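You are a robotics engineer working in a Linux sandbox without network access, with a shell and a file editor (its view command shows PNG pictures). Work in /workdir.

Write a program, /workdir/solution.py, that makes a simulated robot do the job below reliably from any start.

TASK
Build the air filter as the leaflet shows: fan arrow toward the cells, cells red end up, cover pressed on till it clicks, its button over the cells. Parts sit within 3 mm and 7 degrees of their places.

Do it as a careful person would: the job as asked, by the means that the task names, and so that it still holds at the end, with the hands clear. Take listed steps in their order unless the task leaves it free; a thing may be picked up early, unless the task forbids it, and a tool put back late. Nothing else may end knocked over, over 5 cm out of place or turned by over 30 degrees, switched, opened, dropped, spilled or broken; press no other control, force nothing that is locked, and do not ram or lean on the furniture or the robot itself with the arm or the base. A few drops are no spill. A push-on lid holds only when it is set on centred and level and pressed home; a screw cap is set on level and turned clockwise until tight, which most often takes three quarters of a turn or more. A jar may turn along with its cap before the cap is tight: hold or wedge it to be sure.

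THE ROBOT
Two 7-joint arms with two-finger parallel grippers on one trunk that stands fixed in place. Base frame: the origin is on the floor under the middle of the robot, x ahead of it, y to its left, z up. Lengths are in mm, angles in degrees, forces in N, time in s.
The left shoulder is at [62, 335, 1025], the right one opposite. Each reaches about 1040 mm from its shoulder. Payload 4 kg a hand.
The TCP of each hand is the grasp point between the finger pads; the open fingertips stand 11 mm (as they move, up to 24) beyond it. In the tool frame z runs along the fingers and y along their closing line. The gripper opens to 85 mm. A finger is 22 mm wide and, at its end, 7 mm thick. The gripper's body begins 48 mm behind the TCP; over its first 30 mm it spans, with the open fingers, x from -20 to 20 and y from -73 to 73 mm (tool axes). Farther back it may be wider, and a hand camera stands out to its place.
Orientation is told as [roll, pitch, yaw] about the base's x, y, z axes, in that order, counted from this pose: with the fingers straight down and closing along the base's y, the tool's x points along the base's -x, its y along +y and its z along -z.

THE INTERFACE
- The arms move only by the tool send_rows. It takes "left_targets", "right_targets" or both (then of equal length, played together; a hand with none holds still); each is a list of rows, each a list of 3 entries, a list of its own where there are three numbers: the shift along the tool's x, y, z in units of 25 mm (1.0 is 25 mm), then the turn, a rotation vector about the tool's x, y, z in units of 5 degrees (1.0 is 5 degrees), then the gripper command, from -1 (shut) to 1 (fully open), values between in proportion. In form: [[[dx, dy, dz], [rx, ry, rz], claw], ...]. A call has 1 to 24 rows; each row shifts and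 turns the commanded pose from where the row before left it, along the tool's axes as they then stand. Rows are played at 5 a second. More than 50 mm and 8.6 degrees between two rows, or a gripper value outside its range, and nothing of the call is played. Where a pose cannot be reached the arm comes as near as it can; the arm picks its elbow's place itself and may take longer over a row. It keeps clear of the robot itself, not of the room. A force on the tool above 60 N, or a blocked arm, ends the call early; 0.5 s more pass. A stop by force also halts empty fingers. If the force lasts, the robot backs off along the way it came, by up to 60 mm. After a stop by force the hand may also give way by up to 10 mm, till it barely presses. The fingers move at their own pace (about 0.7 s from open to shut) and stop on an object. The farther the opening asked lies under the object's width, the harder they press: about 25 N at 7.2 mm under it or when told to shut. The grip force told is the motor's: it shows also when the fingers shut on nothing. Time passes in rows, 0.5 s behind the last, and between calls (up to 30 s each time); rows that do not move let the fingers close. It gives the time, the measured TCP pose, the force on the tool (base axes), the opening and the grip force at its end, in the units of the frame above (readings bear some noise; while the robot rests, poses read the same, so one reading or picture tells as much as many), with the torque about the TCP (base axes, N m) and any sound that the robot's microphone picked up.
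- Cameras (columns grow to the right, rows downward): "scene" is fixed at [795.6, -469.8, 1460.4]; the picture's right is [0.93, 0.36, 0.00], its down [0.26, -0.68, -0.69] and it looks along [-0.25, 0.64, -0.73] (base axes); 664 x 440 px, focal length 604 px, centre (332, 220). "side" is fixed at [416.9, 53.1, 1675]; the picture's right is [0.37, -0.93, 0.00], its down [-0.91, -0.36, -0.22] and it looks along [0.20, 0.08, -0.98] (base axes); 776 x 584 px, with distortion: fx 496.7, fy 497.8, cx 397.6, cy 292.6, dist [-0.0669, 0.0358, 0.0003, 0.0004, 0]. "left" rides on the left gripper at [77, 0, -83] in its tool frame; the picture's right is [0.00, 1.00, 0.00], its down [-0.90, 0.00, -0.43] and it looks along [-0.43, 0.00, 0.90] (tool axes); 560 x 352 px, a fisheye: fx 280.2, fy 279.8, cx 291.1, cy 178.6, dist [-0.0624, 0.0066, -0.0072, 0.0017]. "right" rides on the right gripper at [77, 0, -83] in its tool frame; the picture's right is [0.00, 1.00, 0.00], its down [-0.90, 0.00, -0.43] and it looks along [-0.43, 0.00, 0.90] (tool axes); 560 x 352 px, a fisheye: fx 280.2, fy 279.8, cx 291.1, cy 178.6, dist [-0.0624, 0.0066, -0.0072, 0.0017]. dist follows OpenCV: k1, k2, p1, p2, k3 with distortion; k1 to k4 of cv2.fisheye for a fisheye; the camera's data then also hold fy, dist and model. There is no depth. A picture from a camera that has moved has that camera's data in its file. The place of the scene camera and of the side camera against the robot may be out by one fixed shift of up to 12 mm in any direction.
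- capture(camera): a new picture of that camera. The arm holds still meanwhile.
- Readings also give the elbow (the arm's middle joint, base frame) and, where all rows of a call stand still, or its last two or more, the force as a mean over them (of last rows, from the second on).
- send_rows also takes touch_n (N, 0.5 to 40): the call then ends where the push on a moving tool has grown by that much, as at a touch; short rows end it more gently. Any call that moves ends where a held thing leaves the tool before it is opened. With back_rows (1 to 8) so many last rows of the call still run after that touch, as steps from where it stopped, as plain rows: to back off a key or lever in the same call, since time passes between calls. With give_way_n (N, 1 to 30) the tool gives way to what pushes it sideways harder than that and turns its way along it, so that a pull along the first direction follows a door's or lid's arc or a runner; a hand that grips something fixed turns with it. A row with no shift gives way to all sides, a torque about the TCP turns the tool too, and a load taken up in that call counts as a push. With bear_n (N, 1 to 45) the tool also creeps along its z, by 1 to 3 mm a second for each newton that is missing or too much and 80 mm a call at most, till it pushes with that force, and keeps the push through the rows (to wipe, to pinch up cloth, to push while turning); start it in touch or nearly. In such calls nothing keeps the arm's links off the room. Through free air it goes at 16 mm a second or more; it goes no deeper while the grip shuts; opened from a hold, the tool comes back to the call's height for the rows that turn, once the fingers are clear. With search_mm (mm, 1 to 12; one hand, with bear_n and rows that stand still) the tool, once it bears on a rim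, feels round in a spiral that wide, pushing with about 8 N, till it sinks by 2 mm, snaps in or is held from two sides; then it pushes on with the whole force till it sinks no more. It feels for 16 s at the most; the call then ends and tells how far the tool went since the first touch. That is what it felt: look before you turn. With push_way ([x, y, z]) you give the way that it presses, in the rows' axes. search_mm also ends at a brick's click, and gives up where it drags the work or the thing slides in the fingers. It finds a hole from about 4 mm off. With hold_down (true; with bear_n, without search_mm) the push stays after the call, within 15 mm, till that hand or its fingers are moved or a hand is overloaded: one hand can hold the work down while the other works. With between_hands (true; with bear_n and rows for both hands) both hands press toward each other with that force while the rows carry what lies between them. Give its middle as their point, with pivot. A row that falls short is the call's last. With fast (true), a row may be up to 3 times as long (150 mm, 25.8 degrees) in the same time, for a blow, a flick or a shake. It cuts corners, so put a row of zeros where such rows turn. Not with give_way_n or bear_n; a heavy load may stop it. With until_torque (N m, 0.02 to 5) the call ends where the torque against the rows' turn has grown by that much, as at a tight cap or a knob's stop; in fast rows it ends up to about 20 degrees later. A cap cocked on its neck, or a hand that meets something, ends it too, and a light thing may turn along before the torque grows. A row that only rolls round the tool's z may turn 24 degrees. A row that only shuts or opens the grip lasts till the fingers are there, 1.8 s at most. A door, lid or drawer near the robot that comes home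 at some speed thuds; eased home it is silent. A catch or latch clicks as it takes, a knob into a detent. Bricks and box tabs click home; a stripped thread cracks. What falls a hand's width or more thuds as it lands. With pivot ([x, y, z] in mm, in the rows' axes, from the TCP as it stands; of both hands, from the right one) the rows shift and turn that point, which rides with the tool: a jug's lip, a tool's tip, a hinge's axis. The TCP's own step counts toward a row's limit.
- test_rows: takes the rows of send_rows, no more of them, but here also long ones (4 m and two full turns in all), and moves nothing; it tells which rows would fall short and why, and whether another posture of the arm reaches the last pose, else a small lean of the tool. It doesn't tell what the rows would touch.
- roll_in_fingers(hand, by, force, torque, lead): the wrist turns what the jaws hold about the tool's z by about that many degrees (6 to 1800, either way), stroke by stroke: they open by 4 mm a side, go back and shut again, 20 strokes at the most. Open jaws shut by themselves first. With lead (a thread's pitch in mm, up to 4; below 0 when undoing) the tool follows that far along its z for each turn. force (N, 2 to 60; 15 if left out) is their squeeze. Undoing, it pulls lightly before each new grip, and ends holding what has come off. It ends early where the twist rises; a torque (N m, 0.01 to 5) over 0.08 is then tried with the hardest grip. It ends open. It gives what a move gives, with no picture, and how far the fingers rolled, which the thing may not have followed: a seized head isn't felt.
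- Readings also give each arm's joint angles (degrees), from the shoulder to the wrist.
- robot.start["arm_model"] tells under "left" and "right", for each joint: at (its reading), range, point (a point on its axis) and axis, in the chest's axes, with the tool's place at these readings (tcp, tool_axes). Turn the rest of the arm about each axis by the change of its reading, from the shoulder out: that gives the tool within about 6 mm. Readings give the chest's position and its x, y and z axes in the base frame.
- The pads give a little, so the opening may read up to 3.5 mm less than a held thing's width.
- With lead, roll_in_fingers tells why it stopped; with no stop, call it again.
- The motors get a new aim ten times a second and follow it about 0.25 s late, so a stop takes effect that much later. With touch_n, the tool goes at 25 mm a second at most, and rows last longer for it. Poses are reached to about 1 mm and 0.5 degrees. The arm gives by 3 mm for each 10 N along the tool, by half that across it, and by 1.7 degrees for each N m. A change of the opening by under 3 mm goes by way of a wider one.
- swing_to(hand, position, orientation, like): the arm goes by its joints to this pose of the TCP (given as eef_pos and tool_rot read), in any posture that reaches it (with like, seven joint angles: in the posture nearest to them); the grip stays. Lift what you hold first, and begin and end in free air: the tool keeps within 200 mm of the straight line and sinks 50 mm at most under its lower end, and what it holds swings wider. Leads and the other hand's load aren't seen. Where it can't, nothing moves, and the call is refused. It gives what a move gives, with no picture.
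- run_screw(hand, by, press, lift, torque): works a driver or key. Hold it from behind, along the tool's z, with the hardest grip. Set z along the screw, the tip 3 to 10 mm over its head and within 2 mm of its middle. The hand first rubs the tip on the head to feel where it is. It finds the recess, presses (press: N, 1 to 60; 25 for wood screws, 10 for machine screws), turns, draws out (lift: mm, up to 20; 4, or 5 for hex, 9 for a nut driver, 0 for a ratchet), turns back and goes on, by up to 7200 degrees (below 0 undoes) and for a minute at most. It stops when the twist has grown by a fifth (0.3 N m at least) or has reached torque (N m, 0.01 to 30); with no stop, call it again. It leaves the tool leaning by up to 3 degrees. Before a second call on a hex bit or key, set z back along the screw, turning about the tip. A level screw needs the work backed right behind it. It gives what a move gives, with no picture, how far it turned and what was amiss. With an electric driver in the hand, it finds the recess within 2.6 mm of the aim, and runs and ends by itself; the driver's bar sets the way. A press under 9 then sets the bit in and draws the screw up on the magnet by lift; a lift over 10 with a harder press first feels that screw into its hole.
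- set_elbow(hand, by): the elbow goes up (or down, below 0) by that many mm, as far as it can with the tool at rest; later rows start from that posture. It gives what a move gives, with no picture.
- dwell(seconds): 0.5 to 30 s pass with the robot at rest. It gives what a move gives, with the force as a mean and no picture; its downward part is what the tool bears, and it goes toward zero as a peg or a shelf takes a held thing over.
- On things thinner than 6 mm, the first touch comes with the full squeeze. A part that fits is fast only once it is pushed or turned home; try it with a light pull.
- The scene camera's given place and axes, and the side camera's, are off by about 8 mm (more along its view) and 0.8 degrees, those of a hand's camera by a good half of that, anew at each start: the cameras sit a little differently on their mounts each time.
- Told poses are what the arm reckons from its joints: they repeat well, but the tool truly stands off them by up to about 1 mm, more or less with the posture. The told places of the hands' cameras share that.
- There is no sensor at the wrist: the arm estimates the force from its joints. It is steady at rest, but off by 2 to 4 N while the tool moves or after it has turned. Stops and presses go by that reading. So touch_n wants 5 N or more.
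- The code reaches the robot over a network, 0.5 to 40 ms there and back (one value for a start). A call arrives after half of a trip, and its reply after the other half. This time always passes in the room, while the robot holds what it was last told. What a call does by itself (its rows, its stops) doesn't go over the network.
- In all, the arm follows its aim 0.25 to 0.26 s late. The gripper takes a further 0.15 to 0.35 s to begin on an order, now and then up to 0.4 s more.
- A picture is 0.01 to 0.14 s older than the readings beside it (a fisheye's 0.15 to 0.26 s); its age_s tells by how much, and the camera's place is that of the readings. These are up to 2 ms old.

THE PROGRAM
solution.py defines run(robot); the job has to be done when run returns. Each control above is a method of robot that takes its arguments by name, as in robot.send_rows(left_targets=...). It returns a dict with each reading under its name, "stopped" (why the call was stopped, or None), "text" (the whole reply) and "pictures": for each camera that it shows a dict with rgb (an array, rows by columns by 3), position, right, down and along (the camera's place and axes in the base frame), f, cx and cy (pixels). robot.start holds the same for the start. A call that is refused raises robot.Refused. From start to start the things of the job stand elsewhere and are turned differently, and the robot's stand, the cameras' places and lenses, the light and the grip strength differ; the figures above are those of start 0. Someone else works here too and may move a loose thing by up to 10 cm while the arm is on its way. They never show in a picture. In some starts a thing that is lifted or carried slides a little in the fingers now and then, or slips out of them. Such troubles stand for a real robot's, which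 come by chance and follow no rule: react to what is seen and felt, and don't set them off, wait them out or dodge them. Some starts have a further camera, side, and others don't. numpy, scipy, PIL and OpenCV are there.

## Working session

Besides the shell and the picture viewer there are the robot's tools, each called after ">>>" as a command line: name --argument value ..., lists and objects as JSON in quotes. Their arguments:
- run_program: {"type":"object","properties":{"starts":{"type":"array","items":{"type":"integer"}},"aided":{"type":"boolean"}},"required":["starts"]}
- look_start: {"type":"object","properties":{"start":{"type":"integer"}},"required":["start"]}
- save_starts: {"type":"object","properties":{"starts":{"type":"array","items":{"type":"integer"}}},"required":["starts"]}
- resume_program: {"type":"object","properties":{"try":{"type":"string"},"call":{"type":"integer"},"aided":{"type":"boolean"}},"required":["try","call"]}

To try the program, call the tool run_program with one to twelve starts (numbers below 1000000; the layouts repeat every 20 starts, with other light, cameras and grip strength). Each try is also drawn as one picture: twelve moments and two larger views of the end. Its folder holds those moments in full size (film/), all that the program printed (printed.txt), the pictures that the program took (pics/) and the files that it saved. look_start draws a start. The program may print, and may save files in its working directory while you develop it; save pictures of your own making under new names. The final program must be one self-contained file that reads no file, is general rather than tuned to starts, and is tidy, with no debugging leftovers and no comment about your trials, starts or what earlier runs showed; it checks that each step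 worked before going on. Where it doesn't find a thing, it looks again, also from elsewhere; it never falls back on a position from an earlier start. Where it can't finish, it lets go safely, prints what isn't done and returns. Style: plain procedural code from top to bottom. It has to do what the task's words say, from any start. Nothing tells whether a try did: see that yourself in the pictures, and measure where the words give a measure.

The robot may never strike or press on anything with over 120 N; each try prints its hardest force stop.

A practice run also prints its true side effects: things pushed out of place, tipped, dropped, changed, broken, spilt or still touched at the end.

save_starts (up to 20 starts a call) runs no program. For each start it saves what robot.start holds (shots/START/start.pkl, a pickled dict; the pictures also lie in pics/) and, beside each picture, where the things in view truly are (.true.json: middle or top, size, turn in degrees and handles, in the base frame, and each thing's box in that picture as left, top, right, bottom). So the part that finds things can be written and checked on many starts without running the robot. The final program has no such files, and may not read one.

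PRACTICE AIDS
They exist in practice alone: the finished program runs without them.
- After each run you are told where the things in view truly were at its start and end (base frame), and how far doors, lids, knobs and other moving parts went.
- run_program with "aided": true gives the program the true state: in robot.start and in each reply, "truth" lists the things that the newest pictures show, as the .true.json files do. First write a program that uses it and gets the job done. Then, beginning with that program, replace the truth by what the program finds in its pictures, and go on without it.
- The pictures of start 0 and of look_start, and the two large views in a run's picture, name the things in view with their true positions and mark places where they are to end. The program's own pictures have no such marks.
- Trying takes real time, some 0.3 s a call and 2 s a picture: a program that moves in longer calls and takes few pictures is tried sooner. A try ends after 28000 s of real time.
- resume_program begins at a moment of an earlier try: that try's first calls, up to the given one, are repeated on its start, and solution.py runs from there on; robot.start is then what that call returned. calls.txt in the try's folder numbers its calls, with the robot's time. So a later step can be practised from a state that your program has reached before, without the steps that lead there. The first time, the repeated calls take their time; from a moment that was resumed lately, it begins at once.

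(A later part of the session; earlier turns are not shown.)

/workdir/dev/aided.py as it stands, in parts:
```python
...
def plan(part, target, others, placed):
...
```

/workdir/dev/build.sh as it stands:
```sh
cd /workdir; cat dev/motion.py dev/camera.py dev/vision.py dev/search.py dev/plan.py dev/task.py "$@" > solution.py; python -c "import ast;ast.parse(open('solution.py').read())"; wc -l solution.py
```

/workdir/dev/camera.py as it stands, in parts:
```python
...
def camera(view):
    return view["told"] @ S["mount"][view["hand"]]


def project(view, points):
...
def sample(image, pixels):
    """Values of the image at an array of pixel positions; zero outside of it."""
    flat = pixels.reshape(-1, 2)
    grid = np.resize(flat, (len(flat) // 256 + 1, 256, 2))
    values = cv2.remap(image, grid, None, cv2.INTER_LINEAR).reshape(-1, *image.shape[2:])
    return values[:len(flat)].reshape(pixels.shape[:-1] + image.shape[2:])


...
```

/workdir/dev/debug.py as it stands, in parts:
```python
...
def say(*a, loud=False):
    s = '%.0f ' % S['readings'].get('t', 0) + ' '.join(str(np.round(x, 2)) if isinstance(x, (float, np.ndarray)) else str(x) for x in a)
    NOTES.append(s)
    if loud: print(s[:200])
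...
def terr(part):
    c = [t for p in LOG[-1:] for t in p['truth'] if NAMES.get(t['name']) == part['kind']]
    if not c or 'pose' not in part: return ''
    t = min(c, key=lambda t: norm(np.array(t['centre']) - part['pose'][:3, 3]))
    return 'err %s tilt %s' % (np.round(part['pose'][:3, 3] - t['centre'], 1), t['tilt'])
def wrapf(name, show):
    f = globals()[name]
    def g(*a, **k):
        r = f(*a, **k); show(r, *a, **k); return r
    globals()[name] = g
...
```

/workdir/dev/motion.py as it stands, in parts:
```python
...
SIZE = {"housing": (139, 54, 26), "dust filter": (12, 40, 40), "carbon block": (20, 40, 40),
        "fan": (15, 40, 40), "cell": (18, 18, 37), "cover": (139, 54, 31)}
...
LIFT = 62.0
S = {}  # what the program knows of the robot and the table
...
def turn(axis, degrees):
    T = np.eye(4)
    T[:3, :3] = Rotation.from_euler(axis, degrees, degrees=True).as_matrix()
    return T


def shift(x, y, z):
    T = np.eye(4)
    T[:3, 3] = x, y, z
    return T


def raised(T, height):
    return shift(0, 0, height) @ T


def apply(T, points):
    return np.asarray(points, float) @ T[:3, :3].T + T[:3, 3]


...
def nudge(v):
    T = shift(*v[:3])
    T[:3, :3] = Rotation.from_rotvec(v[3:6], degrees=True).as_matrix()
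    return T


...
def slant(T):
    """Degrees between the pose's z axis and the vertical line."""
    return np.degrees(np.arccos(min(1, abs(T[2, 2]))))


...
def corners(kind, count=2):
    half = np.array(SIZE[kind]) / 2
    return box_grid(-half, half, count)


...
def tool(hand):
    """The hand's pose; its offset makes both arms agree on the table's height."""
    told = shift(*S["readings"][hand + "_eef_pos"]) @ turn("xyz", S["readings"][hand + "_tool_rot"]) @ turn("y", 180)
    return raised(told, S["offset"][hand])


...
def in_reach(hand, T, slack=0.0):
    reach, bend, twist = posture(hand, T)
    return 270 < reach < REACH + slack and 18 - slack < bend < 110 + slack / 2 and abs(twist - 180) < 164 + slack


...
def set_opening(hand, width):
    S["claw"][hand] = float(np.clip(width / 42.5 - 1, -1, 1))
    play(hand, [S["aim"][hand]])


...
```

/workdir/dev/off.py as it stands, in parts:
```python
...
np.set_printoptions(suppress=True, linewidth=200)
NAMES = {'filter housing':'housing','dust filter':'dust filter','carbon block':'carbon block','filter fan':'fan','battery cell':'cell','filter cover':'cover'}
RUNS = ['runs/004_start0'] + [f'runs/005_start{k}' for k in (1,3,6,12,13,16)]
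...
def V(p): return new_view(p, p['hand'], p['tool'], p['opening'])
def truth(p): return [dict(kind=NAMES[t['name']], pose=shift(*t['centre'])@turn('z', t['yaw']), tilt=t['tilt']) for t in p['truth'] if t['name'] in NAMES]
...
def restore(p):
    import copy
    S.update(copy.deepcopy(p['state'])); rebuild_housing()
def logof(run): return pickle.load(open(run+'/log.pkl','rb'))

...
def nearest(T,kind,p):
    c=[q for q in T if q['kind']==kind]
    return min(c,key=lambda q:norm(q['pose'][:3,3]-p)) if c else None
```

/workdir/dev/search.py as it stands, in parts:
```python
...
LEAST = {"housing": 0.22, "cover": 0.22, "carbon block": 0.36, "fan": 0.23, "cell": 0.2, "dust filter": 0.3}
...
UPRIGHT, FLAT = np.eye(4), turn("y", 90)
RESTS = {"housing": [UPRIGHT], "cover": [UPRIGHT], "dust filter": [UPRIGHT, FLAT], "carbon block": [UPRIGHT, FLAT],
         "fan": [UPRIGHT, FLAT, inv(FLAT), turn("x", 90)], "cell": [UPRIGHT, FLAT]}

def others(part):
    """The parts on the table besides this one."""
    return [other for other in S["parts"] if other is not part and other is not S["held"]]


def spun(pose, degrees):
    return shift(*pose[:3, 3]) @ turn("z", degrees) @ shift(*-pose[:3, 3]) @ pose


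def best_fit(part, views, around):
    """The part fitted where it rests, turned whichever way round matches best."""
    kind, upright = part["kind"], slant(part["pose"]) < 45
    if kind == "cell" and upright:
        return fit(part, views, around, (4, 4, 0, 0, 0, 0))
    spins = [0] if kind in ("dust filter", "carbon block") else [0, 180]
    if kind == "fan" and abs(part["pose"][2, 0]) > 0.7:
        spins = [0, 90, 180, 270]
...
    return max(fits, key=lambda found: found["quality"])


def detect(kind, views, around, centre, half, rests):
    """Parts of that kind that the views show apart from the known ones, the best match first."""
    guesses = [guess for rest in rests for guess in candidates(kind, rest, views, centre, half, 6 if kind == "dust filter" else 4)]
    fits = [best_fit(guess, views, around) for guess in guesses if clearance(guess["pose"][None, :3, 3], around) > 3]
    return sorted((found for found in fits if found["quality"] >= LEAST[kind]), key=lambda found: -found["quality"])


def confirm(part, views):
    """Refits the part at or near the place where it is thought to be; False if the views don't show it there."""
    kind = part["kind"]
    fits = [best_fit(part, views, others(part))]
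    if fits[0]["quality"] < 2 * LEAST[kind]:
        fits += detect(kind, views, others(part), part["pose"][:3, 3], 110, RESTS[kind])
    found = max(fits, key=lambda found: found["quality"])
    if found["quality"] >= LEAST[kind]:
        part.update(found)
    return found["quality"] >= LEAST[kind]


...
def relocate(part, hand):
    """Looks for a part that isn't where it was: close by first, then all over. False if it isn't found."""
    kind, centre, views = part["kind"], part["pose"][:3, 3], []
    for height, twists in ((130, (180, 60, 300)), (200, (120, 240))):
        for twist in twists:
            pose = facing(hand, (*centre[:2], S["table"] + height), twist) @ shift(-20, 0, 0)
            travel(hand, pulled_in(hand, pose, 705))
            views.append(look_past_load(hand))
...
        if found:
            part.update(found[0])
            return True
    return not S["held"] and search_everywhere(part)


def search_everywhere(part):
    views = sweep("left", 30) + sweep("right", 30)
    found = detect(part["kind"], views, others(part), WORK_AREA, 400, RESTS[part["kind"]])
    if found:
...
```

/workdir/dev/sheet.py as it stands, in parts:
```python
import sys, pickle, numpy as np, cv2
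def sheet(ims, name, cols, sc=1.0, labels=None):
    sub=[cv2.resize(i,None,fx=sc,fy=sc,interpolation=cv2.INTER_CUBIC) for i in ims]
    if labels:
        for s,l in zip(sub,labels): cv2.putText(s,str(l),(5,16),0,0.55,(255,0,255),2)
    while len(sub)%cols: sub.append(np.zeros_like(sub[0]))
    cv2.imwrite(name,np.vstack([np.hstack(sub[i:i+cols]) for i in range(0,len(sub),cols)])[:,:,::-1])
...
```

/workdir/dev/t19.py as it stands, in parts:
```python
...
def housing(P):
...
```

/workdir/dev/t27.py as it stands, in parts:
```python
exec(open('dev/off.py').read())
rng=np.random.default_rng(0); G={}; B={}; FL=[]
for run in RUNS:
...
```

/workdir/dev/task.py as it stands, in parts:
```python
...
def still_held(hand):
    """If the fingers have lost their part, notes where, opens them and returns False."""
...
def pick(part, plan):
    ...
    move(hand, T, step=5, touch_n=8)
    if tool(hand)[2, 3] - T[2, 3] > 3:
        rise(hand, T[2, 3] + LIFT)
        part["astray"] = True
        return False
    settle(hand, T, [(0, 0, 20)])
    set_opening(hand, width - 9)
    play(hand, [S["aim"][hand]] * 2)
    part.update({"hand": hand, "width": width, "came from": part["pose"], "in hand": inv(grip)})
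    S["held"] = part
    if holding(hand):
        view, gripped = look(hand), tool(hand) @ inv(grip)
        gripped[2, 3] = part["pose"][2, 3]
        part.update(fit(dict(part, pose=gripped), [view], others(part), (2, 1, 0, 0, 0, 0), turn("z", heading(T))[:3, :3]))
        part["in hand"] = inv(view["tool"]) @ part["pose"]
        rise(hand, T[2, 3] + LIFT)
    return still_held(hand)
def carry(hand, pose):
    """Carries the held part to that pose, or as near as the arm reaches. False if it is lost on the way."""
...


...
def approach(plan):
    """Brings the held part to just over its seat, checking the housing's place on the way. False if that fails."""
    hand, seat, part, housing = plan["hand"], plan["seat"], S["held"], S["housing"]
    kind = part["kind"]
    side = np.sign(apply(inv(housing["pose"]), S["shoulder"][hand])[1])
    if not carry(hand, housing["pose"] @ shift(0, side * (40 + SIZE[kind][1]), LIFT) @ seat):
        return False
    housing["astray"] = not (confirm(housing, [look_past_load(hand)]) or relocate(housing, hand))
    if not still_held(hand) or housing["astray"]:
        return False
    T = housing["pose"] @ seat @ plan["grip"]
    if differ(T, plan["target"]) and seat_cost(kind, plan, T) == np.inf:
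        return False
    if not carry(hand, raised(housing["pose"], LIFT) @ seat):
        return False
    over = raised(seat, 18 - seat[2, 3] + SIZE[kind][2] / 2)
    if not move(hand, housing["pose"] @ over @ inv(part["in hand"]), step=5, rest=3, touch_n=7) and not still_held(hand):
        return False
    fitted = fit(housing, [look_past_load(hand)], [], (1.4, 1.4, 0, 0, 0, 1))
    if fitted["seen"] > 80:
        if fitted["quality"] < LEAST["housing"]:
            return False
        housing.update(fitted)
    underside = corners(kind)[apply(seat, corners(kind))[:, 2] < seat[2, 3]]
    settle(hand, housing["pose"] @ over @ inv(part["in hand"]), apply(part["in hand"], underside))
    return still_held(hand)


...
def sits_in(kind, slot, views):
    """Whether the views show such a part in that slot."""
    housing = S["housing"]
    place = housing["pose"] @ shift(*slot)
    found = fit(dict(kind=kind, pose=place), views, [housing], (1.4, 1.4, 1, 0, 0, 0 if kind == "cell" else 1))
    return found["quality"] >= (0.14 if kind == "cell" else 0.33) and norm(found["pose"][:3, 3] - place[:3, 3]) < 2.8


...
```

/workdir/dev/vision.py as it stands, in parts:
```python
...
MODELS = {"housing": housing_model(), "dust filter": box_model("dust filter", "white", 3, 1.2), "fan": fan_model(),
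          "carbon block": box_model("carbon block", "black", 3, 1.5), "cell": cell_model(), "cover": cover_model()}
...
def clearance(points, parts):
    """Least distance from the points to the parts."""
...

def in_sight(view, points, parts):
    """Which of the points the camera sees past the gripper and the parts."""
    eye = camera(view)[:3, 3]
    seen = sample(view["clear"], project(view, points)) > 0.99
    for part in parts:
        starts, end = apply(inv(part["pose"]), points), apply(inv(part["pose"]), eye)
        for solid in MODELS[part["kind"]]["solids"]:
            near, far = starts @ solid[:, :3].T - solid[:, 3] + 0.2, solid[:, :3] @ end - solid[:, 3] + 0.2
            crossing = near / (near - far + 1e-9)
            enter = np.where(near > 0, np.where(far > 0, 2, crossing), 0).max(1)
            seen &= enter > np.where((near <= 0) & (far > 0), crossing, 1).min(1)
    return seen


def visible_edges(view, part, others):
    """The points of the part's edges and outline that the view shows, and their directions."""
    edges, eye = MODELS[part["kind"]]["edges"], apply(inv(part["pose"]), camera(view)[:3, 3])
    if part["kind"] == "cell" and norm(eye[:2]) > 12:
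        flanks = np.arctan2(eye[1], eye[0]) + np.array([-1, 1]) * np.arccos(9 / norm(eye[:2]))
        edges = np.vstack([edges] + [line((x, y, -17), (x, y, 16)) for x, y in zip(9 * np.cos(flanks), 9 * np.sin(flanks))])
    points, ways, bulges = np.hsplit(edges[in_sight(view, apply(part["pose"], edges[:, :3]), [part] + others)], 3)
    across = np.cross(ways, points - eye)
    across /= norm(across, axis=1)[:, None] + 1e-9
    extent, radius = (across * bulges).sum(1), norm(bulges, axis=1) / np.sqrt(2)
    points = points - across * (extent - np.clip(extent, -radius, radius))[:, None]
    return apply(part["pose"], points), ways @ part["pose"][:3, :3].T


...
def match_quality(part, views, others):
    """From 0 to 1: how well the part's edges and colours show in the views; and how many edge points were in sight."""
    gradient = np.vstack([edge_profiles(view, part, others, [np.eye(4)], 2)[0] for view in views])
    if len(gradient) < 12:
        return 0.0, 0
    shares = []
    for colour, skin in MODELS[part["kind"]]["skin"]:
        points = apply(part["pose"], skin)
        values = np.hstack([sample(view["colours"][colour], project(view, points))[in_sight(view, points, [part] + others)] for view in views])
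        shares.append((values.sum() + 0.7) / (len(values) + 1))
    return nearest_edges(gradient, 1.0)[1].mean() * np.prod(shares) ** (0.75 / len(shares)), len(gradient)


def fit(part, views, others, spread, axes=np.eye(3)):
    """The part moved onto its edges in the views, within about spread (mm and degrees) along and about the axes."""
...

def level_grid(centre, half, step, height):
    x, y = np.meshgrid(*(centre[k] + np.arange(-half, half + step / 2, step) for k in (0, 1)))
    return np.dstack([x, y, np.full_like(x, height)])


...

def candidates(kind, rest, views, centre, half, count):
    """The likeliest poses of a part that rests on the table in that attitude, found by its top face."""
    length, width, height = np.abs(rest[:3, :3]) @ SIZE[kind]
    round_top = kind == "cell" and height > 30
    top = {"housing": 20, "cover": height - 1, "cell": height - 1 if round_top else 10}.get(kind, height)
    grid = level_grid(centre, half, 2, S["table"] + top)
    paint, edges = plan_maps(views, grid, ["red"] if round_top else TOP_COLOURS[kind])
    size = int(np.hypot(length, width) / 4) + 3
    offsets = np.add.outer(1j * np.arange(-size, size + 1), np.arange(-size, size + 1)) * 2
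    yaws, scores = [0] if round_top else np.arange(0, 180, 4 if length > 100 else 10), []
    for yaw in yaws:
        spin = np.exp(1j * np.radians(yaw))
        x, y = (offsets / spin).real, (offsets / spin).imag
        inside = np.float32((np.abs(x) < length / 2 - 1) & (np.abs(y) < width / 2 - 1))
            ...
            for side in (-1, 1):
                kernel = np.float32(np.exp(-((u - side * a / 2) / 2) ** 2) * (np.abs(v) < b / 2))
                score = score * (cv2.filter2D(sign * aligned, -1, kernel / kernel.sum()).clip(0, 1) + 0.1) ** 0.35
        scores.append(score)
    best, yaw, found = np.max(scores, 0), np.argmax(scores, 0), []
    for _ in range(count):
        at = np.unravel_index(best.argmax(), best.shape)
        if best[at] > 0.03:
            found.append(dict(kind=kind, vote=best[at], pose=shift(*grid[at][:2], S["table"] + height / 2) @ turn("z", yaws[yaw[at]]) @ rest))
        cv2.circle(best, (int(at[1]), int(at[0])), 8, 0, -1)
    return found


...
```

View /workdir/v/a.png

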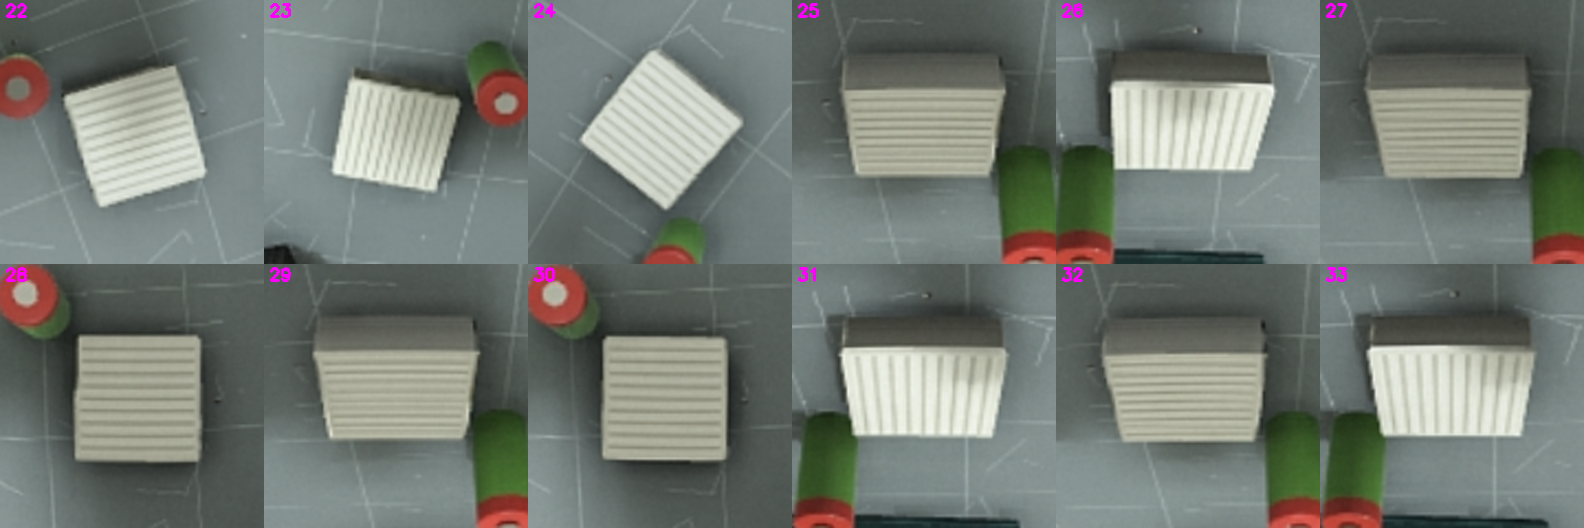

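```bash
cd /workdir; python - <<'E'
s=open('dev/vision.py').read()
old=s[s.index('def in_sight('):s.index('def visible_edges(')]
new='''def unhidden(eye, points, parts):
    """Which of the points can be seen from the eye past the parts."""
    seen = np.ones(len(points), bool)
    for part in parts:
        starts, end = apply(inv(part["pose"]), points), apply(inv(part["pose"]), eye)
        for solid in MODELS[part["kind"]]["solids"]:
            near, far = starts @ solid[:, :3].T - solid[:, 3] + 0.2, solid[:, :3] @ end - solid[:, 3] + 0.2
            crossing = near / (near - far + 1e-9)
            enter = np.where(near > 0, np.where(far > 0, 2, crossing), 0).max(1)
            seen &= enter > np.where((near <= 0) & (far > 0), crossing, 1).min(1)
    return seen


def in_sight(view, points, parts):
    """Which of the points the camera sees past the gripper and the parts."""
    return (sample(view["clear"], project(view, points)) > 0.99) & unhidden(camera(view)[:3, 3], points, parts)


'''
s=s.replace(old,new)
s=s.replace('''        values = np.hstack([sample(view["colours"][colour], project(view, points))[in_sight(view, points, [part] + others)] for view in views])
''','''        lit = unhidden(part["pose"][:3, 3] + (0, 0, 100), points, [part]) | (colour != "white")
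        values = np.hstack([sample(view["colours"][colour], project(view, points))[lit & in_sight(view, points, [part] + others)]
                            for view in views])
''')
s=s.replace('''def candidates(kind, rest, views, centre, half, count):
    """The likeliest poses of a part that rests on the table in that attitude, found by its top face."""''','''def candidates(kind, rest, views, centre, half, count, level=0):
    """The likeliest poses of a part that rests in that attitude, at that level over the table, found by its top face."""''')
s=s.replace('grid = level_grid(centre, half, 2, S["table"] + top)','grid = level_grid(centre, half, 2, S["table"] + level + top)')
s=s.replace('''            found.append(dict(kind=kind, vote=best[at], pose=shift(*grid[at][:2], S["table"] + height / 2) @ turn("z", yaws[yaw[at]]) @ rest))
''','''            place = shift(*grid[at][:2], S["table"] + level + height / 2)
            found.append(dict(kind=kind, pose=place @ turn("z", yaws[yaw[at]]) @ rest))
''')
s=s.replace('''def level_grid(''','''def along_pleats(part, views):
    """The dust filter's pose, turned by a quarter if its pleats turn out to run along its y axis."""
    y, z = np.meshgrid(np.arange(-14, 14.1, 0.5), np.arange(-14, 14.1, 0.5))
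    ripple = np.zeros(2)
    for view in views:
        side = np.sign(apply(inv(part["pose"]), camera(view)[:3, 3])[0])
        face = apply(part["pose"], np.dstack([np.full_like(y, 6 * side), y, z]))
        if sample(view["clear"], project(view, face)).mean() > 0.95:
            patch = sample(view["image"], project(view, face)).mean(2)
            ripple += [abs(np.diff(patch.mean(axis)) @ np.exp(1j * np.pi * y[0, 1:] / 2)) for axis in (0, 1)]
    return part["pose"] @ turn("x", 90 if ripple[1] > 2 * ripple[0] + 15 else 0)


def level_grid(''')
open('dev/vision.py','w').write(s)
E
cat > dev/t30.py <<'E'
exec(open('dev/off.py').read())
src=open('dev/vision.py').read(); a=src.index('def along_pleats'); b=src.index('def level_grid')
exec(src[a:b].replace('return part["pose"] @ turn("x", 90 if ripple[1] > 2 * ripple[0] + 15 else 0)','return ripple'))
for run in sorted(glob.glob('runs/01[01]*')):
  L=logof(run); out=[]
  for i,p in enumerate(L):
    if p['tag'].startswith('pick') and p['opening']>80 and not p['state']['placed']:
        restore(p); v=V(p); part=[q for q in S['parts'] if q['kind']=='dust filter'][0]
        q0=best_fit(part,[v],others(part))['quality']; confirm(part,[v]); t=nearest(truth(p),'dust filter',part['pose'][:3,3])
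        out.append('%.2f>%.2f e%.0f %s'%(q0,part['quality'],norm(t['pose'][:3,3]-part['pose'][:3,3]),along_pleats(part,[v]).round()))
  print(run[9:],' | '.join(out))
E
python dev/t30.py; python dev/t27.py
```

```text
start0 0.75>0.75 e1 [114.   1.]
start1 0.70>0.70 e1 [107.   1.]
start12 0.70>0.70 e1 [106.   0.]
start13 0.80>0.80 e1 [124.   0.]
start3 0.76>0.76 e1 [116.   1.]
start6 0.66>0.66 e1 [89.  1.]
start10 0.77>0.77 e0 [144.   0.]
start11 0.72>0.72 e1 [100.   0.]
start14 0.63>0.63 e1 [122.   1.]
start15 0.84>0.84 e2 [123.   1.] | 0.80>0.80 e1 [  1. 134.] | 0.37>0.70 e2 [  0. 293.] | 0.34>0.78 e1 [125.   1.] | 0.42>0.83 e1 [  2. 223.] | 0.86>0.86 e1 [  2. 105.] | 0.42>0.86 e1 [222.   1.] | 0.68>0.68 e2 [279.   1.] | 0.36>0.77 e1 [144.   2.] | 0.65>0.65 e2 [278.   1.] | 0.36>0.82 e1 [  1. 109.]
start17 0.78>0.78 e1 [155.   1.]
start18 0.76>0.76 e1 [146.   1.]
start2 0.65>0.65 e1 [135.   2.]
start4 0.63>0.63 e1 [123.   1.]
start5 0.73>0.73 e1 [147.   1.]
start7 0.69>0.69 e1 [77.  1.]
start8 0.78>0.78 e0 [131.   1.]
start9 0.68>0.68 e1 [109.   1.] | 0.78>0.78 e1 [115.   1.]Traceback (most recent call last):
  File "/workdir/dev/t27.py", line 12, in <module>
    FL.append((kind,[round(fit(dict(q,pose=spun(q['pose'],s)),[v],O,ON_TABLE)['quality'],2) for s in (0,180)]))
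                                                                    ^^^^^^^^
NameError: name 'ON_TABLE' is not defined
```

```bash
cd /workdir; sed -i 's/ON_TABLE/(4,4,0,0,0,6)/' dev/t27.py; python - <<'E'
s=open('dev/search.py').read()
s=s.replace('''"fan": [UPRIGHT, FLAT, inv(FLAT), turn("x", 90)], "cell": [UPRIGHT, FLAT]}''','''"fan": [UPRIGHT, FLAT, inv(FLAT), turn("x", 90), turn("x", -90), turn("x", 180)], "cell": [UPRIGHT, FLAT]}''')
s=s.replace('''    fits = [fit(dict(part, pose=spun(part["pose"], spin)), views, around, (4, 4, 0, 0, 0, 6)) for spin in spins]
    return max(fits, key=lambda found: found["quality"])
''','''    found = best([fit(dict(part, pose=spun(part["pose"], spin)), views, around, (4, 4, 0, 0, 0, 6)) for spin in spins])
    return dict(found, pose=along_pleats(found, views)) if kind == "dust filter" else found
''')
s=s.replace('''def best_fit(part, views, around):''','''def best(fits):
    return max(fits, key=lambda found: found["quality"])


def best_fit(part, views, around):''')
s=s.replace('''    kind, upright = part["kind"], slant(part["pose"]) < 45
''','''    kind, upright = part["kind"], slant(part["pose"]) < 45
    if part.get("aslant"):
        return fit(part, views, around, (2, 2, 1, 2, 2, 3))
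''')
s=s.replace('''    fits = [best_fit(part, views, others(part))]
    if fits[0]["quality"] < 2 * LEAST[kind]:
        fits += detect(kind, views, others(part), part["pose"][:3, 3], 110, RESTS[kind])
    found = max(fits, key=lambda found: found["quality"])
''','''    found = best_fit(part, views, others(part))
    if found["quality"] < 2 * LEAST[kind] and not part.get("aslant"):
        rivals = detect(kind, views, others(part), part["pose"][:3, 3], 110, RESTS[kind])
        found = rivals[0] if rivals and rivals[0]["quality"] > 1.1 * found["quality"] else found
''')
s=s.replace('''def confirm(part, views):''','''def detect_aslant(kind, views, around):
    """The best match for a part that lies on the housing, or in it, or leans on it."""
    centre, random = S["housing"]["pose"][:3, 3], np.random.default_rng(0)
    pool = [guess for rest in RESTS[kind][:2] for level in range(4, 46, 8) for guess in candidates(kind, rest, views, centre, 100, 2, level)]
    for keep, tries, tilt in ((len(pool), 1, 0), (8, 6, 25), (4, 6, 12)):
        seeds = [dict(part, pose=part["pose"] @ nudge(np.r_[0, 0, 0, random.normal(0, tilt, 3)])) for part in pool[:keep] * tries]
        pool = pool[:keep if tilt else 0] + [fit(seed, views, around, (5, 5, 7, 14, 14, 10)) for seed in seeds]
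        pool.sort(key=lambda found: -found["quality"])
    return dict(pool[0], aslant=True)


def confirm(part, views):''')
s=s.replace('''        found = detect(kind, views, others(part), centre, height + 20, RESTS[kind])
        if found:
            part.update(found[0])
            return True
''','''        found = detect(kind, views, others(part), centre, height + 20, RESTS[kind])
        if found and (part is S["housing"] or clearance(apply(found[0]["pose"], corners(kind, 4)), [S["housing"]]) > -1):
            part.update(found[0], aslant=False)
            return True
    if part is not S["housing"]:
        found = detect_aslant(kind, views, others(part))
        if found["quality"] >= LEAST[kind]:
            part.update(found)
            return True
''')
open('dev/search.py','w').write(s)
s=open('dev/task.py').read()
s=s.replace('''    side = np.sign(apply(inv(housing["pose"]), S["shoulder"][hand])[1])
    if not carry(hand, housing["pose"] @ shift(0, side * (40 + SIZE[kind][1]), LIFT) @ seat):
''','''    beside = [housing["pose"] @ shift(0, side * (40 + SIZE[kind][1]), LIFT) @ seat for side in (-1, 1)]
    if not carry(hand, min(beside, key=lambda pose: (not in_reach(hand, pose @ plan["grip"]), norm(pose[:3, 3] - tool(hand)[:3, 3])))):
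''')
s=s.replace('''"came from": part["pose"], "in hand": inv(grip)})''','''"came from": part["pose"], "in hand": inv(grip), "aslant": False})''')
s=s.replace('(0.14 if kind == "cell" else 0.33)','(0.14 if kind == "cell" else 0.24)')
open('dev/task.py','w').write(s)
E
cat > dev/drop.py <<'E'


# ================= DEV ONLY: drop parts over the housing
_approach = approach
DROPS = {}
def approach(plan):
    hand, part, n = plan['hand'], S['held'], len(S['placed'])
    rng = S.setdefault('rng', np.random.default_rng(int(S['housing']['pose'][0, 3] * 1000)))
    first = S.setdefault('first', FIRST(rng))
    if n >= first and DROPS.get(n, 0) < NDROP:
        DROPS[n] = DROPS.get(n, 0) + 1
        pose = S['housing']['pose'] @ shift(rng.uniform(-55, 55) * (0.5 if n == 6 else 1), rng.uniform(-20, 20), rng.uniform(45, LIFT)) @ turn('z', rng.uniform(-30, 30)) @ shift(*-plan['seat'][:2, 3], 0) @ plan['seat']
        if carry(hand, raised(pose, 10)) and carry(hand, pose):
            set_opening(hand, part['width'] + 5); say('DROP', part['kind'], loud=True)
            still_held(hand)
        return False
    return _approach(plan)
wrapf('detect_aslant', lambda r, kind, views, around: say('ASLANT', kind, float(r['quality']), (inv(S['housing']['pose']) @ r['pose'])[:3, 3].round(), 'tilt %.0f' % np.degrees(np.arccos(np.clip(r['pose'][2, 2], -1, 1))), terr(r), loud=True))
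FIRST = lambda rng: rng.integers(0, 7)
NDROP = 1
E
sh dev/build.sh dev/debug.py dev/drop.py; python dev/t27.py
```

```text
1252 solution.py
dust filter 0.3 good [0.65 0.68 0.71 0.72 0.72 0.78 0.79] bad [(0.33, 17), (0.35, 12), (0.35, 13), (0.36, 13), (0.37, 17), (0.4, 11), (0.41, 19), (0.49, 54)]
carbon block 0.36 good [0.79 0.79 0.81 0.82 0.83 0.83 0.83 0.84 0.84 0.85 0.86 0.9  0.9 ] bad [(0.28, 12), (0.33, 8), (0.33, 9), (0.37, 7), (0.38, 11), (0.39, 4), (0.41, 3), (0.43, 21)]
fan 0.23 good [0.64 0.7  0.7  0.74 0.75 0.76 0.78] bad [(0.16, 23), (0.17, 7), (0.19, 6), (0.19, 10), (0.19, 24), (0.21, 11), (0.22, 11), (0.23, 11)]
cell 0.2 good [0.42 0.45 0.52 0.55 0.55 0.56 0.57 0.58 0.62 0.63 0.64 0.66 0.66 0.67] bad [(0.05, 19), (0.06, 9), (0.06, 12), (0.06, 12), (0.07, 7), (0.07, 7), (0.07, 11), (0.11, 8)]
cover 0.22 good [0.81 0.83 0.83 0.85 0.89] bad [(0.15, 9), (0.16, 44), (0.17, 18), (0.18, 14), (0.19, 53), (0.2, 12), (0.2, 57), (0.23, 12)]
[('fan', [0.78, 0.62]), ('fan', [0.75, 0.63]), ('cover', [0.85, 0.29]), ('fan', [0.7, 0.52]), ('cover', [0.83, 0.28]), ('fan', [0.76, 0.62]), ('cover', [0.81, 0.28]), ('fan', [0.74, 0.6]), ('cover', [0.89, 0.3]), ('fan', [0.7, 0.5]), ('fan', [0.64, 0.46]), ('cover', [0.83, 0.29])]
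```

>>> run_program --starts '[2,5,8,11,7,1]' --aided true

```text
start 2: the program ran to its end; ended at 870 s after 390 calls; force stops 0; side effects: none; picture: runs/012_start2/film.png
truly, at the start (base frame, mm): filter housing middle [623.0, -60.0, 743.0], turned 141.0 degrees; dust filter middle [385.0, -32.0, 750.0], turned -127.0 degrees; carbon block middle [671.0, 7.0, 750.0], turned -169.0 degrees; carbon block middle [612.0, 181.0, 750.0], turned 143.0 degrees; filter fan middle [432.0, 47.0, 750.0], turned -43.0 degrees; battery cell middle [544.0, -99.0, 748.0], turned 8.0 degrees; battery cell middle [677.0, -183.0, 748.0], turned -40.0 degrees; filter cover middle [563.0, 74.0, 745.0], turned 31.0 degrees; air filter leaflet middle [791.0, 251.0, 863.0], turned -47.0 degrees; yellow cloth middle [776.0, -316.0, 747.0], its own corners [[727.0, -315.0, 731.0], [801.0, -371.0, 731.0], [856.0, -329.0, 731.0], [749.0, -194.0, 731.0]], 27% lying open
truly, at the end (base frame, mm): filter housing middle [595.0, -119.0, 743.0], turned 155.0 degrees; dust filter middle [646.0, -142.0, 754.0], turned 155.0 degrees; carbon block middle [628.0, -134.0, 754.0], turned 155.0 degrees; carbon block middle [606.0, -124.0, 754.0], turned 155.0 degrees; filter fan middle [587.0, -115.0, 754.0], turned 155.0 degrees; battery cell middle [462.0, -54.0, 739.0], turned -81.0 degrees; battery cell middle [564.0, -112.0, 760.0], turned 0.0 degrees; filter cover middle [563.0, 74.0, 745.0], turned 31.0 degrees
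157 lower dust filter 19.6 [-0.6, -1.6, -0.4] False
306 DROP cell
307 LOST 30.8 [614.   -36.1  841.13]
307 insert False False
336 ASLANT cell 0.74 [39. 82.  5.] tilt 2 err [-0.  -0.4  1.3] tilt 0
336 RELOCATE cell True 0.74 [543.95 -99.39 749.27] [-0.03  0.    1.  ] err [-0.  -0.4  1.3] tilt 0
375 lower cell 20.0 [-1.7, -0.2, 0.0] False
388 PUSH failed 6.8
397 APPROACH failed
413 lower cell 19.79 [0.6, 0.9, 0.8] False
427 PUSH failed 13.99
440 insert False False
462 RELOCATE cell True 0.6 [438.26 -56.32 749.29] [0. 0. 1.] err [ 0.3 -0.3  1.3] tilt 0
498 lower cell 13.6 [-0.6, 0.9, -1.1] False
515 PUSH failed 9.31
529 lower cell 14.59 [0.8, 1.1, 2.5] False
547 PUSH failed 12.31
558 lower cell 14.5 [0.2, 0.1, 0.4] False
575 PUSH failed 11.82
588 insert False False
618 lower cell 11.7 [0.4, -0.1, -1.1] False
618 SLID cell [ 0.12 -0.08 11.12] -0.0 err [ 2.9  7.3 -6.3] tilt 70
622 sits cell False 0.08 55 [ 0.4  -0.44  0.12] err [ 1.7  9.3 -6.8] tilt 68
657 ASLANT cell 0.72 [ 54. -14.  20.] tilt 81 err [-0.1 -0.1 -0.1] tilt 81
657 RELOCATE cell True 0.72 [560.93 -64.1  763.93] [-0.82 -0.56  0.15] err [-0.1 -0.1 -0.1] tilt 81
657 plan cell ('left', ('tip', -90), 156, 58)
672 confirm cell False 0.74 238 err [-29.   -2.4 -10.7] tilt 68
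672 pick cell False 85.2 0.0
705 ASLANT cell 0.71 [ 54. -15.  20.] tilt 82 err [-0.1  0.1 -0. ] tilt 81
705 RELOCATE cell True 0.71 [560.92 -63.92 763.98] [-0.93 -0.35  0.15] err [-0.1  0.1 -0. ] tilt 81
705 plan cell ('left', ('tip', -90), 156, 58)
705 plan cell ('left', ('tip', 90), 130, 45)
756 plan cell ('left', ('tip', 0), 57, 26)
787 lower cell 20.2 [-0.7, 0.0, -0.5] False
805 PUSH failed 4.01
814 APPROACH failed
825 lower cell 18.5 [0.4, -1.1, 1.5] False
842 PUSH failed 17.6
855 insert False False
855 plan cell ('right', ('tip', 0), 49, 10)
866 pick cell False 84.8 0.0
Not fitted: cell, cell, cover

start 5: the program ran to its end; ended at 947 s after 439 calls; force stops 0; side effects: none; picture: runs/012_start5/film.png
truly, at the start (base frame, mm): filter housing middle [635.0, 33.0, 743.0], turned 136.0 degrees; dust filter middle [610.0, -53.0, 750.0], turned 137.0 degrees; carbon block middle [631.0, 159.0, 750.0], turned 36.0 degrees; carbon block middle [519.0, -69.0, 750.0], turned 91.0 degrees; filter fan middle [501.0, -155.0, 750.0], turned 170.0 degrees; battery cell middle [520.0, 36.0, 748.0], turned -73.0 degrees; battery cell middle [556.0, -141.0, 748.0], turned 156.0 degrees; filter cover middle [511.0, 153.0, 745.0], turned -130.0 degrees; air filter leaflet middle [779.0, 264.0, 863.0], turned -53.0 degrees; yellow cloth middle [775.0, -317.0, 747.0], its own corners [[727.0, -315.0, 731.0], [801.0, -371.0, 731.0], [856.0, -329.0, 731.0], [749.0, -194.0, 731.0]], 27% lying open
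truly, at the end (base frame, mm): filter housing middle [676.0, 14.0, 743.0], turned 134.0 degrees; dust filter middle [715.0, -26.0, 754.0], turned -45.0 degrees; carbon block middle [517.0, -48.0, 740.0], turned 89.0 degrees; carbon block middle [689.0, 0.0, 761.0], turned 134.0 degrees; filter fan middle [501.0, -155.0, 750.0], turned 170.0 degrees; battery cell middle [520.0, 36.0, 748.0], turned -73.0 degrees; battery cell middle [556.0, -141.0, 748.0], turned 156.0 degrees; filter cover middle [511.0, 153.0, 745.0], turned -130.0 degrees
lan carbon block ('left', ('tip', 90), 113, 30)
286 stop stopped in row 14 (left hand): the held thing left the tool; the commanded pose is now the measured one [522.2 -45.  826.8]
289 LOST 48.0 [522.7 -44.8 840.2]
312 RELOCATE carbon block True 0.8 [510.5  -58.93 740.27] [-1.  0.  0.] err [0.5 0.1 0.3] tilt 90
312 plan carbon block ('left', ('tip', 90), 129, 40)
381 DROP carbon block
382 LOST 52.8 [625.9  24.5 843.2]
382 insert False False
410 ASLANT carbon block 0.58 [-37.   1.  11.] tilt 3 err [-0.8 -0.6  0.3] tilt 2
410 RELOCATE carbon block True 0.58 [660.16   8.36 754.27] [-0.    0.06  1.  ] err [-0.8 -0.6  0.3] tilt 2
440 stop stopped in row 2 (left hand): the arm was blocked; the commanded pose is now the measured one [641.4  21.8 817. ]
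443 lower carbon block 34.62 [-0.1, 0.0, 2.1] False
460 PUSH failed 33.06
476 lower carbon block 28.19 [-2.2, -0.3, 1.8] False
493 PUSH failed 24.29
507 lower carbon block 24.63 [-0.4, 0.9, 0.6] False
524 PUSH failed 24.12
537 insert False False
561 RELOCATE carbon block True 0.69 [507.46 -58.4  750.27] [0. 0. 1.] err [0.5 0.6 0.3] tilt 0
595 stop stopped in row 2 (left hand): the arm was blocked; the commanded pose is now the measured one [647.5  27.  820.4]
597 lower carbon block 37.08 [-0.2, -0.3, 1.3] False
615 PUSH failed 36.8
630 stop stopped in row 2 (left hand): the arm was blocked; the commanded pose is now the measured one [647.1  27.2 816.5]
631 lower carbon block 33.04 [-0.1, 0.5, 0.5] False
648 PUSH failed 33.05
664 lower carbon block 33.05 [-0.1, 0.6, 3.2] False
681 PUSH failed 32.95
694 insert False False
717 RELOCATE carbon block True 0.7 [513.   -58.89 750.27] [0. 0. 1.] err [0.  0.1 0.3] tilt 0
749 stop stopped in row 2 (left hand): the arm was blocked; the commanded pose is now the measured one [648.9  26.3 820.1]
751 lower carbon block 37.48 [-0.4, 0.8, 2.1] False
768 PUSH failed 37.41
782 stop stopped in row 2 (left hand): the arm was blocked; the commanded pose is now the measured one [648.7  26.4 820. ]
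785 lower carbon block 37.46 [-0.6, 0.1, 1.4] False
802 PUSH failed 37.11
812 lower carbon block 37.51 [0.5, 0.1, 0.4] False
824 PUSH failed 30.59
838 insert False False
864 lower carbon block 16.02 [-2.3, 2.4, 1.1] False
877 PUSH failed 4.33
892 lower carbon block 24.5 [-0.3, 0.4, 1.4] False
904 PUSH failed 14.21
916 lower carbon block 24.38 [0.1, 0.2, 0.1] False
927 PUSH failed 16.51
941 insert False False
942 pick carbon block False 85.2 0.1
Not fitted: carbon block, fan, cell, cell, cover

start 8: the program ran to its end; ended at 775 s after 383 calls; force stops 0; side effects: none; picture: runs/012_start8/film.png
truly, at the start (base frame, mm): filter housing middle [683.0, 53.0, 743.0], turned 38.0 degrees; dust filter middle [399.0, 22.0, 750.0], turned 155.0 degrees; carbon block middle [346.0, 73.0, 750.0], turned -158.0 degrees; carbon block middle [588.0, -7.0, 750.0], turned 44.0 degrees; filter fan middle [591.0, 132.0, 750.0], turned -165.0 degrees; battery cell middle [538.0, 32.0, 748.0], turned -112.0 degrees; battery cell middle [687.0, -46.0, 748.0], turned 17.0 degrees; filter cover middle [482.0, 126.0, 745.0], turned 51.0 degrees; air filter leaflet middle [822.0, 290.0, 863.0], turned -51.0 degrees
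truly, at the end (base frame, mm): filter housing middle [683.0, 53.0, 743.0], turned 38.0 degrees; dust filter middle [638.0, 19.0, 754.0], turned 38.0 degrees; carbon block middle [654.0, 31.0, 754.0], turned 38.0 degrees; carbon block middle [673.0, 45.0, 754.0], turned 37.0 degrees; filter fan middle [690.0, 58.0, 754.0], turned 38.0 degrees; battery cell middle [707.0, 72.0, 752.0], turned 97.0 degrees; battery cell middle [725.0, 86.0, 752.0], turned -64.0 degrees; filter cover middle [384.0, 28.0, 745.0], turned -150.0 degrees
150 SLID dust filter [ 1.29 -0.49  2.48] 0.0 err [1.1 0.7 0.7] tilt 0
254 stop stopped in row 10 (left hand): the held thing left the tool; the commanded pose is now the measured one [607.1 127.6 841.6]
259 LOST 48.0 [692.2  59.7 844.4]
259 APPROACH failed
259 insert False False
277 RELOCATE fan True 0.74 [600.   128.14 750.04] [0. 0. 1.] err [-0.  -0.9  0. ] tilt 0
338 DROP cell
340 LOST 30.8 [662.6  48.2 839.8]
340 insert False False
370 ASLANT cell 0.75 [-19.  11.  49.] tilt 0 err [ 0.1 -0.8  0.3] tilt 0
370 RELOCATE cell True 0.75 [661.1   49.15 792.35] [-0.  0.  1.] err [ 0.1 -0.8  0.3] tilt 0
438 DROP cell
440 LOST 30.8 [658.1  48.3 840.3]
440 insert False False
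468 ASLANT cell 0.73 [-18.  15.  50.] tilt 0 err [ 0.2 -0.3  0.7] tilt 0
468 RELOCATE cell True 0.73 [659.21  52.72 792.69] [0. 0. 1.] err [ 0.2 -0.3  0.7] tilt 0
536 DROP cover
538 LOST 67.1 [668.6  31.9 839.7]
538 insert False False
554 RELOCATE cover True 0.34 [721.82 -63.39 745.54] [0. 0. 1.] err [-0.2 -0.4  0.5] tilt 180
562 pick cover False 84.7 0.0
562 plan cover ('right', ('tip', 0), 4, 0)
597 pick cover False 85.1 0.1
599 pick cover False 85.1 0.0
629 lower cover 14.6 [-1.0, -1.2, 0.5] False
646 PUSH failed 12.2
658 lower cover 12.3 [0.5, -0.7, -0.2] False
676 PUSH failed 11.9
692 lower cover 12.4 [-0.9, 0.1, 0.6] False
709 PUSH failed 12.0
724 insert False False
742 RELOCATE cover True 0.22 [383.76  28.01 745.54] [0. 0. 1.] err [-0.2  0.   0.5] tilt 180
749 pick cover False 85.1 0.1
756 pick cover False 85.1 0.1
764 pick cover False 85.1 0.0
771 pick cover False 85.1 0.2
Not fitted: cover

start 11: the program ran to its end; ended at 634 s after 314 calls; force stops 0; side effects: none; picture: runs/012_start11/film.png
truly, at the start (base frame, mm): filter housing middle [648.0, 196.0, 743.0], turned 133.0 degrees; dust filter middle [611.0, 70.0, 750.0], turned -45.0 degrees; carbon block middle [746.0, -47.0, 750.0], turned -107.0 degrees; carbon block middle [410.0, 51.0, 750.0], turned 18.0 degrees; filter fan middle [556.0, -84.0, 750.0], turned -8.0 degrees; battery cell middle [686.0, 25.0, 748.0], turned 47.0 degrees; battery cell middle [704.0, -139.0, 748.0], turned 154.0 degrees; filter cover middle [527.0, 116.0, 745.0], turned 4.0 degrees; air filter leaflet middle [851.0, 351.0, 863.0], turned -44.0 degrees
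truly, at the end (base frame, mm): filter housing middle [647.0, 194.0, 743.0], turned 134.0 degrees; dust filter middle [686.0, 153.0, 754.0], turned -45.0 degrees; carbon block middle [656.0, 185.0, 754.0], turned 134.0 degrees; carbon block middle [672.0, 168.0, 754.0], turned -45.0 degrees; filter fan middle [641.0, 200.0, 754.0], turned 135.0 degrees; battery cell middle [626.0, 216.0, 752.0], turned 56.0 degrees; battery cell middle [610.0, 232.0, 752.0], turned -76.0 degrees; filter cover middle [725.0, 251.0, 745.0], turned 132.0 degrees
148 plan carbon block ('right', ('tip', 0), 15, 12)
183 plan carbon block ('right', ('tip', 0), 15, 12)
353 DROP cell
356 LOST 30.8 [644.2 222.4 840.4]
356 insert False False
383 ASLANT cell 0.69 [ 44. -14.  20.] tilt 94 err [-0.2 -1.1  1.3] tilt 96
383 RELOCATE cell True 0.69 [627.82 236.92 763.33] [-0.95  0.31 -0.08] err [-0.2 -1.1  1.3] tilt 96
383 plan cell ('left', ('tip', 90), 163, 47)
482 DROP cover
484 LOST 67.2 [670.4 191.6 840.2]
484 insert False False
515 ASLANT cover 0.15 [-14. -95.   3.] tilt 1 err [-1.1 -1.   1.6] tilt 180
570 SEARCH cover False
570 RELOCATE cover False 0.77 [669.94 192.05 810.86] [0. 0. 1.] err [-55.1 -58.9  65.9] tilt 180
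626 SEARCH cover False
Not fitted: cover

start 7: the program ran to its end; ended at 656 s after 291 calls; force stops 0; side effects: none; picture: runs/012_start7/film.png
truly, at the start (base frame, mm): filter housing middle [541.0, -80.0, 743.0], turned -118.0 degrees; dust filter middle [520.0, 144.0, 750.0], turned -130.0 degrees; carbon block middle [619.0, 152.0, 750.0], turned -147.0 degrees; carbon block middle [674.0, -165.0, 750.0], turned 95.0 degrees; filter fan middle [656.0, 96.0, 750.0], turned -15.0 degrees; battery cell middle [612.0, -132.0, 748.0], turned 104.0 degrees; battery cell middle [725.0, -314.0, 748.0], turned 66.0 degrees; filter cover middle [722.0, -8.0, 745.0], turned 177.0 degrees; air filter leaflet middle [824.0, 227.0, 863.0], turned -50.0 degrees; yellow cloth middle [811.0, -352.0, 747.0], its own corners [[762.0, -351.0, 731.0], [836.0, -407.0, 731.0], [891.0, -364.0, 731.0], [784.0, -229.0, 731.0]], 27% lying open
truly, at the end (base frame, mm): filter housing middle [538.0, -87.0, 743.0], turned -116.0 degrees; dust filter middle [564.0, -36.0, 754.0], turned -116.0 degrees; carbon block middle [513.0, -119.0, 764.0], turned -26.0 degrees; carbon block middle [555.0, -54.0, 754.0], turned 64.0 degrees; filter fan middle [542.0, 90.0, 750.0], turned 90.0 degrees; battery cell middle [612.0, -132.0, 748.0], turned 104.0 degrees; battery cell middle [725.0, -314.0, 748.0], turned 66.0 degrees; filter cover middle [722.0, -8.0, 745.0], turned 177.0 degrees
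220 SLID carbon block [-0.09  0.56  1.78] -0.0 err [-0.2  1.3 -1.7] tilt 0
262 DROP fan
263 LOST 52.8 [533.9 -92.4 840.3]
263 insert False False
297 ASLANT fan 0.58 [ 5.  1. 25.] tilt 21 err [ 0.2  0.3 -1.2] tilt 23
297 RELOCATE fan True 0.58 [539.17 -85.73 767.81] [-0.36 -0.01  0.93] err [ 0.2  0.3 -1.2] tilt 23
337 SLID fan [-0.04  0.08  2.58] -0.0 err [-0.3  0.2 -3.4] tilt 3
345 lower fan 23.7 [-0.8, 1.0, -0.3] False
356 PUSH failed 17.98
368 lower fan 17.99 [0.5, -0.3, 1.5] False
388 sits fan False 0.16 96 [-0.61  0.5   0.05] err [-0.1  4.8 -0.3] tilt 0
424 ASLANT fan 0.72 [11.  2. 10.] tilt 1 err [-0.1  0.9 -1.1] tilt 0
424 RELOCATE fan True 0.72 [535.85 -95.14 752.85] [0.01 0.01 1.  ] err [-0.1  0.9 -1.1] tilt 0
469 lower fan 10.79 [-1.3, 0.1, 0.9] False
486 PUSH failed 9.39
490 confirm housing False 0.34 294 err [ 1.2 -0.2 -0.4] tilt 0
519 RELOCATE housing False 0.34 [539.2  -87.23 742.63] [0. 0. 1.] err [ 1.2 -0.2 -0.4] tilt 0
519 APPROACH failed
523 confirm housing False 0.34 294 err [ 1.2 -0.2 -0.4] tilt 0
553 RELOCATE housing False 0.34 [539.2  -87.23 742.63] [0. 0. 1.] err [ 1.2 -0.2 -0.4] tilt 0
553 APPROACH failed
570 insert False False
648 SEARCH housing False
648 RELOCATE housing False 0.34 [539.2  -87.23 742.63] [0. 0. 1.] err [ 1.2 -0.2 -0.4] tilt 0
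Not fitted: fan, cell, cell, cover

start 1: the program ran to its end; ended at 767 s after 389 calls; force stops 0; side effects: none; picture: runs/012_start1/film.png
truly, at the start (base frame, mm): filter housing middle [525.0, 183.0, 743.0], turned 114.0 degrees; dust filter middle [578.0, -112.0, 750.0], turned 170.0 degrees; carbon block middle [710.0, 121.0, 750.0], turned -124.0 degrees; carbon block middle [382.0, 144.0, 750.0], turned -125.0 degrees; filter fan middle [749.0, -66.0, 750.0], turned 57.0 degrees; battery cell middle [562.0, 39.0, 748.0], turned -12.0 degrees; battery cell middle [681.0, -131.0, 748.0], turned -119.0 degrees; filter cover middle [440.0, 23.0, 745.0], turned 132.0 degrees; air filter leaflet middle [820.0, 282.0, 863.0], turned -36.0 degrees
truly, at the end (base frame, mm): filter housing middle [525.0, 182.0, 743.0], turned 114.0 degrees; dust filter middle [547.0, 131.0, 754.0], turned 114.0 degrees; carbon block middle [540.0, 148.0, 754.0], turned 114.0 degrees; carbon block middle [530.0, 170.0, 754.0], turned 114.0 degrees; filter fan middle [521.0, 190.0, 754.0], turned 114.0 degrees; battery cell middle [513.0, 210.0, 752.0], turned -96.0 degrees; battery cell middle [504.0, 230.0, 752.0], turned 6.0 degrees; filter cover middle [432.0, 164.0, 745.0], turned 112.0 degrees
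144 lower dust filter 20.2 [1.3, 0.0, 2.6] False
206 DROP carbon block
207 LOST 52.8 [525.  222.1 841.2]
207 insert False False
223 RELOCATE carbon block True 0.78 [438.07 150.69 740.28] [-1.  0.  0.] err [ 0.1 -0.3  0.3] tilt 90
223 plan carbon block ('right', ('tip', 90), 132, 40)
334 DROP fan
335 LOST 52.8 [535.3 150.3 844. ]
335 insert False False
368 ASLANT fan 0.71 [-42.  -2.  51.] tilt 0 err [-0.3 -1.  -0. ] tilt 0
368 RELOCATE fan True 0.71 [543.73 144.   793.99] [0.   0.01 1.  ] err [-0.3 -1.  -0. ] tilt 0
436 DROP cell
439 LOST 30.8 [511.9 219.  840. ]
439 insert False False
466 ASLANT cell 0.5 [40. -3. 27.] tilt 1 err [ 0.3 -0.   0.6] tilt 0
466 RELOCATE cell True 0.5 [511.28 217.98 770.56] [-0.02 -0.    1.  ] err [ 0.3 -0.   0.6] tilt 0
531 DROP cell
532 LOST 30.8 [550.7 132.1 842.5]
532 insert False False
565 ASLANT cell 0.61 [-54.  -4.  49.] tilt 1 err [ 0.8 -0.4  0.5] tilt 0
565 RELOCATE cell True 0.61 [549.76 133.65 792.51] [0.01 0.01 1.  ] err [ 0.8 -0.4  0.5] tilt 0
624 DROP cover
626 LOST 67.2 [510.4 194.8 840.4]
626 insert False False
654 ASLANT cover 0.2 [22. 92. -1.] tilt 84 err [-0.6  0.2 -3.1] tilt 180
703 SEARCH cover False
703 RELOCATE cover False 0.82 [509.51 194.41 819.98] [-0. -0.  1.] err [77.5 30.4 75. ] tilt 180
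760 SEARCH cover False
Not fitted: cover
```

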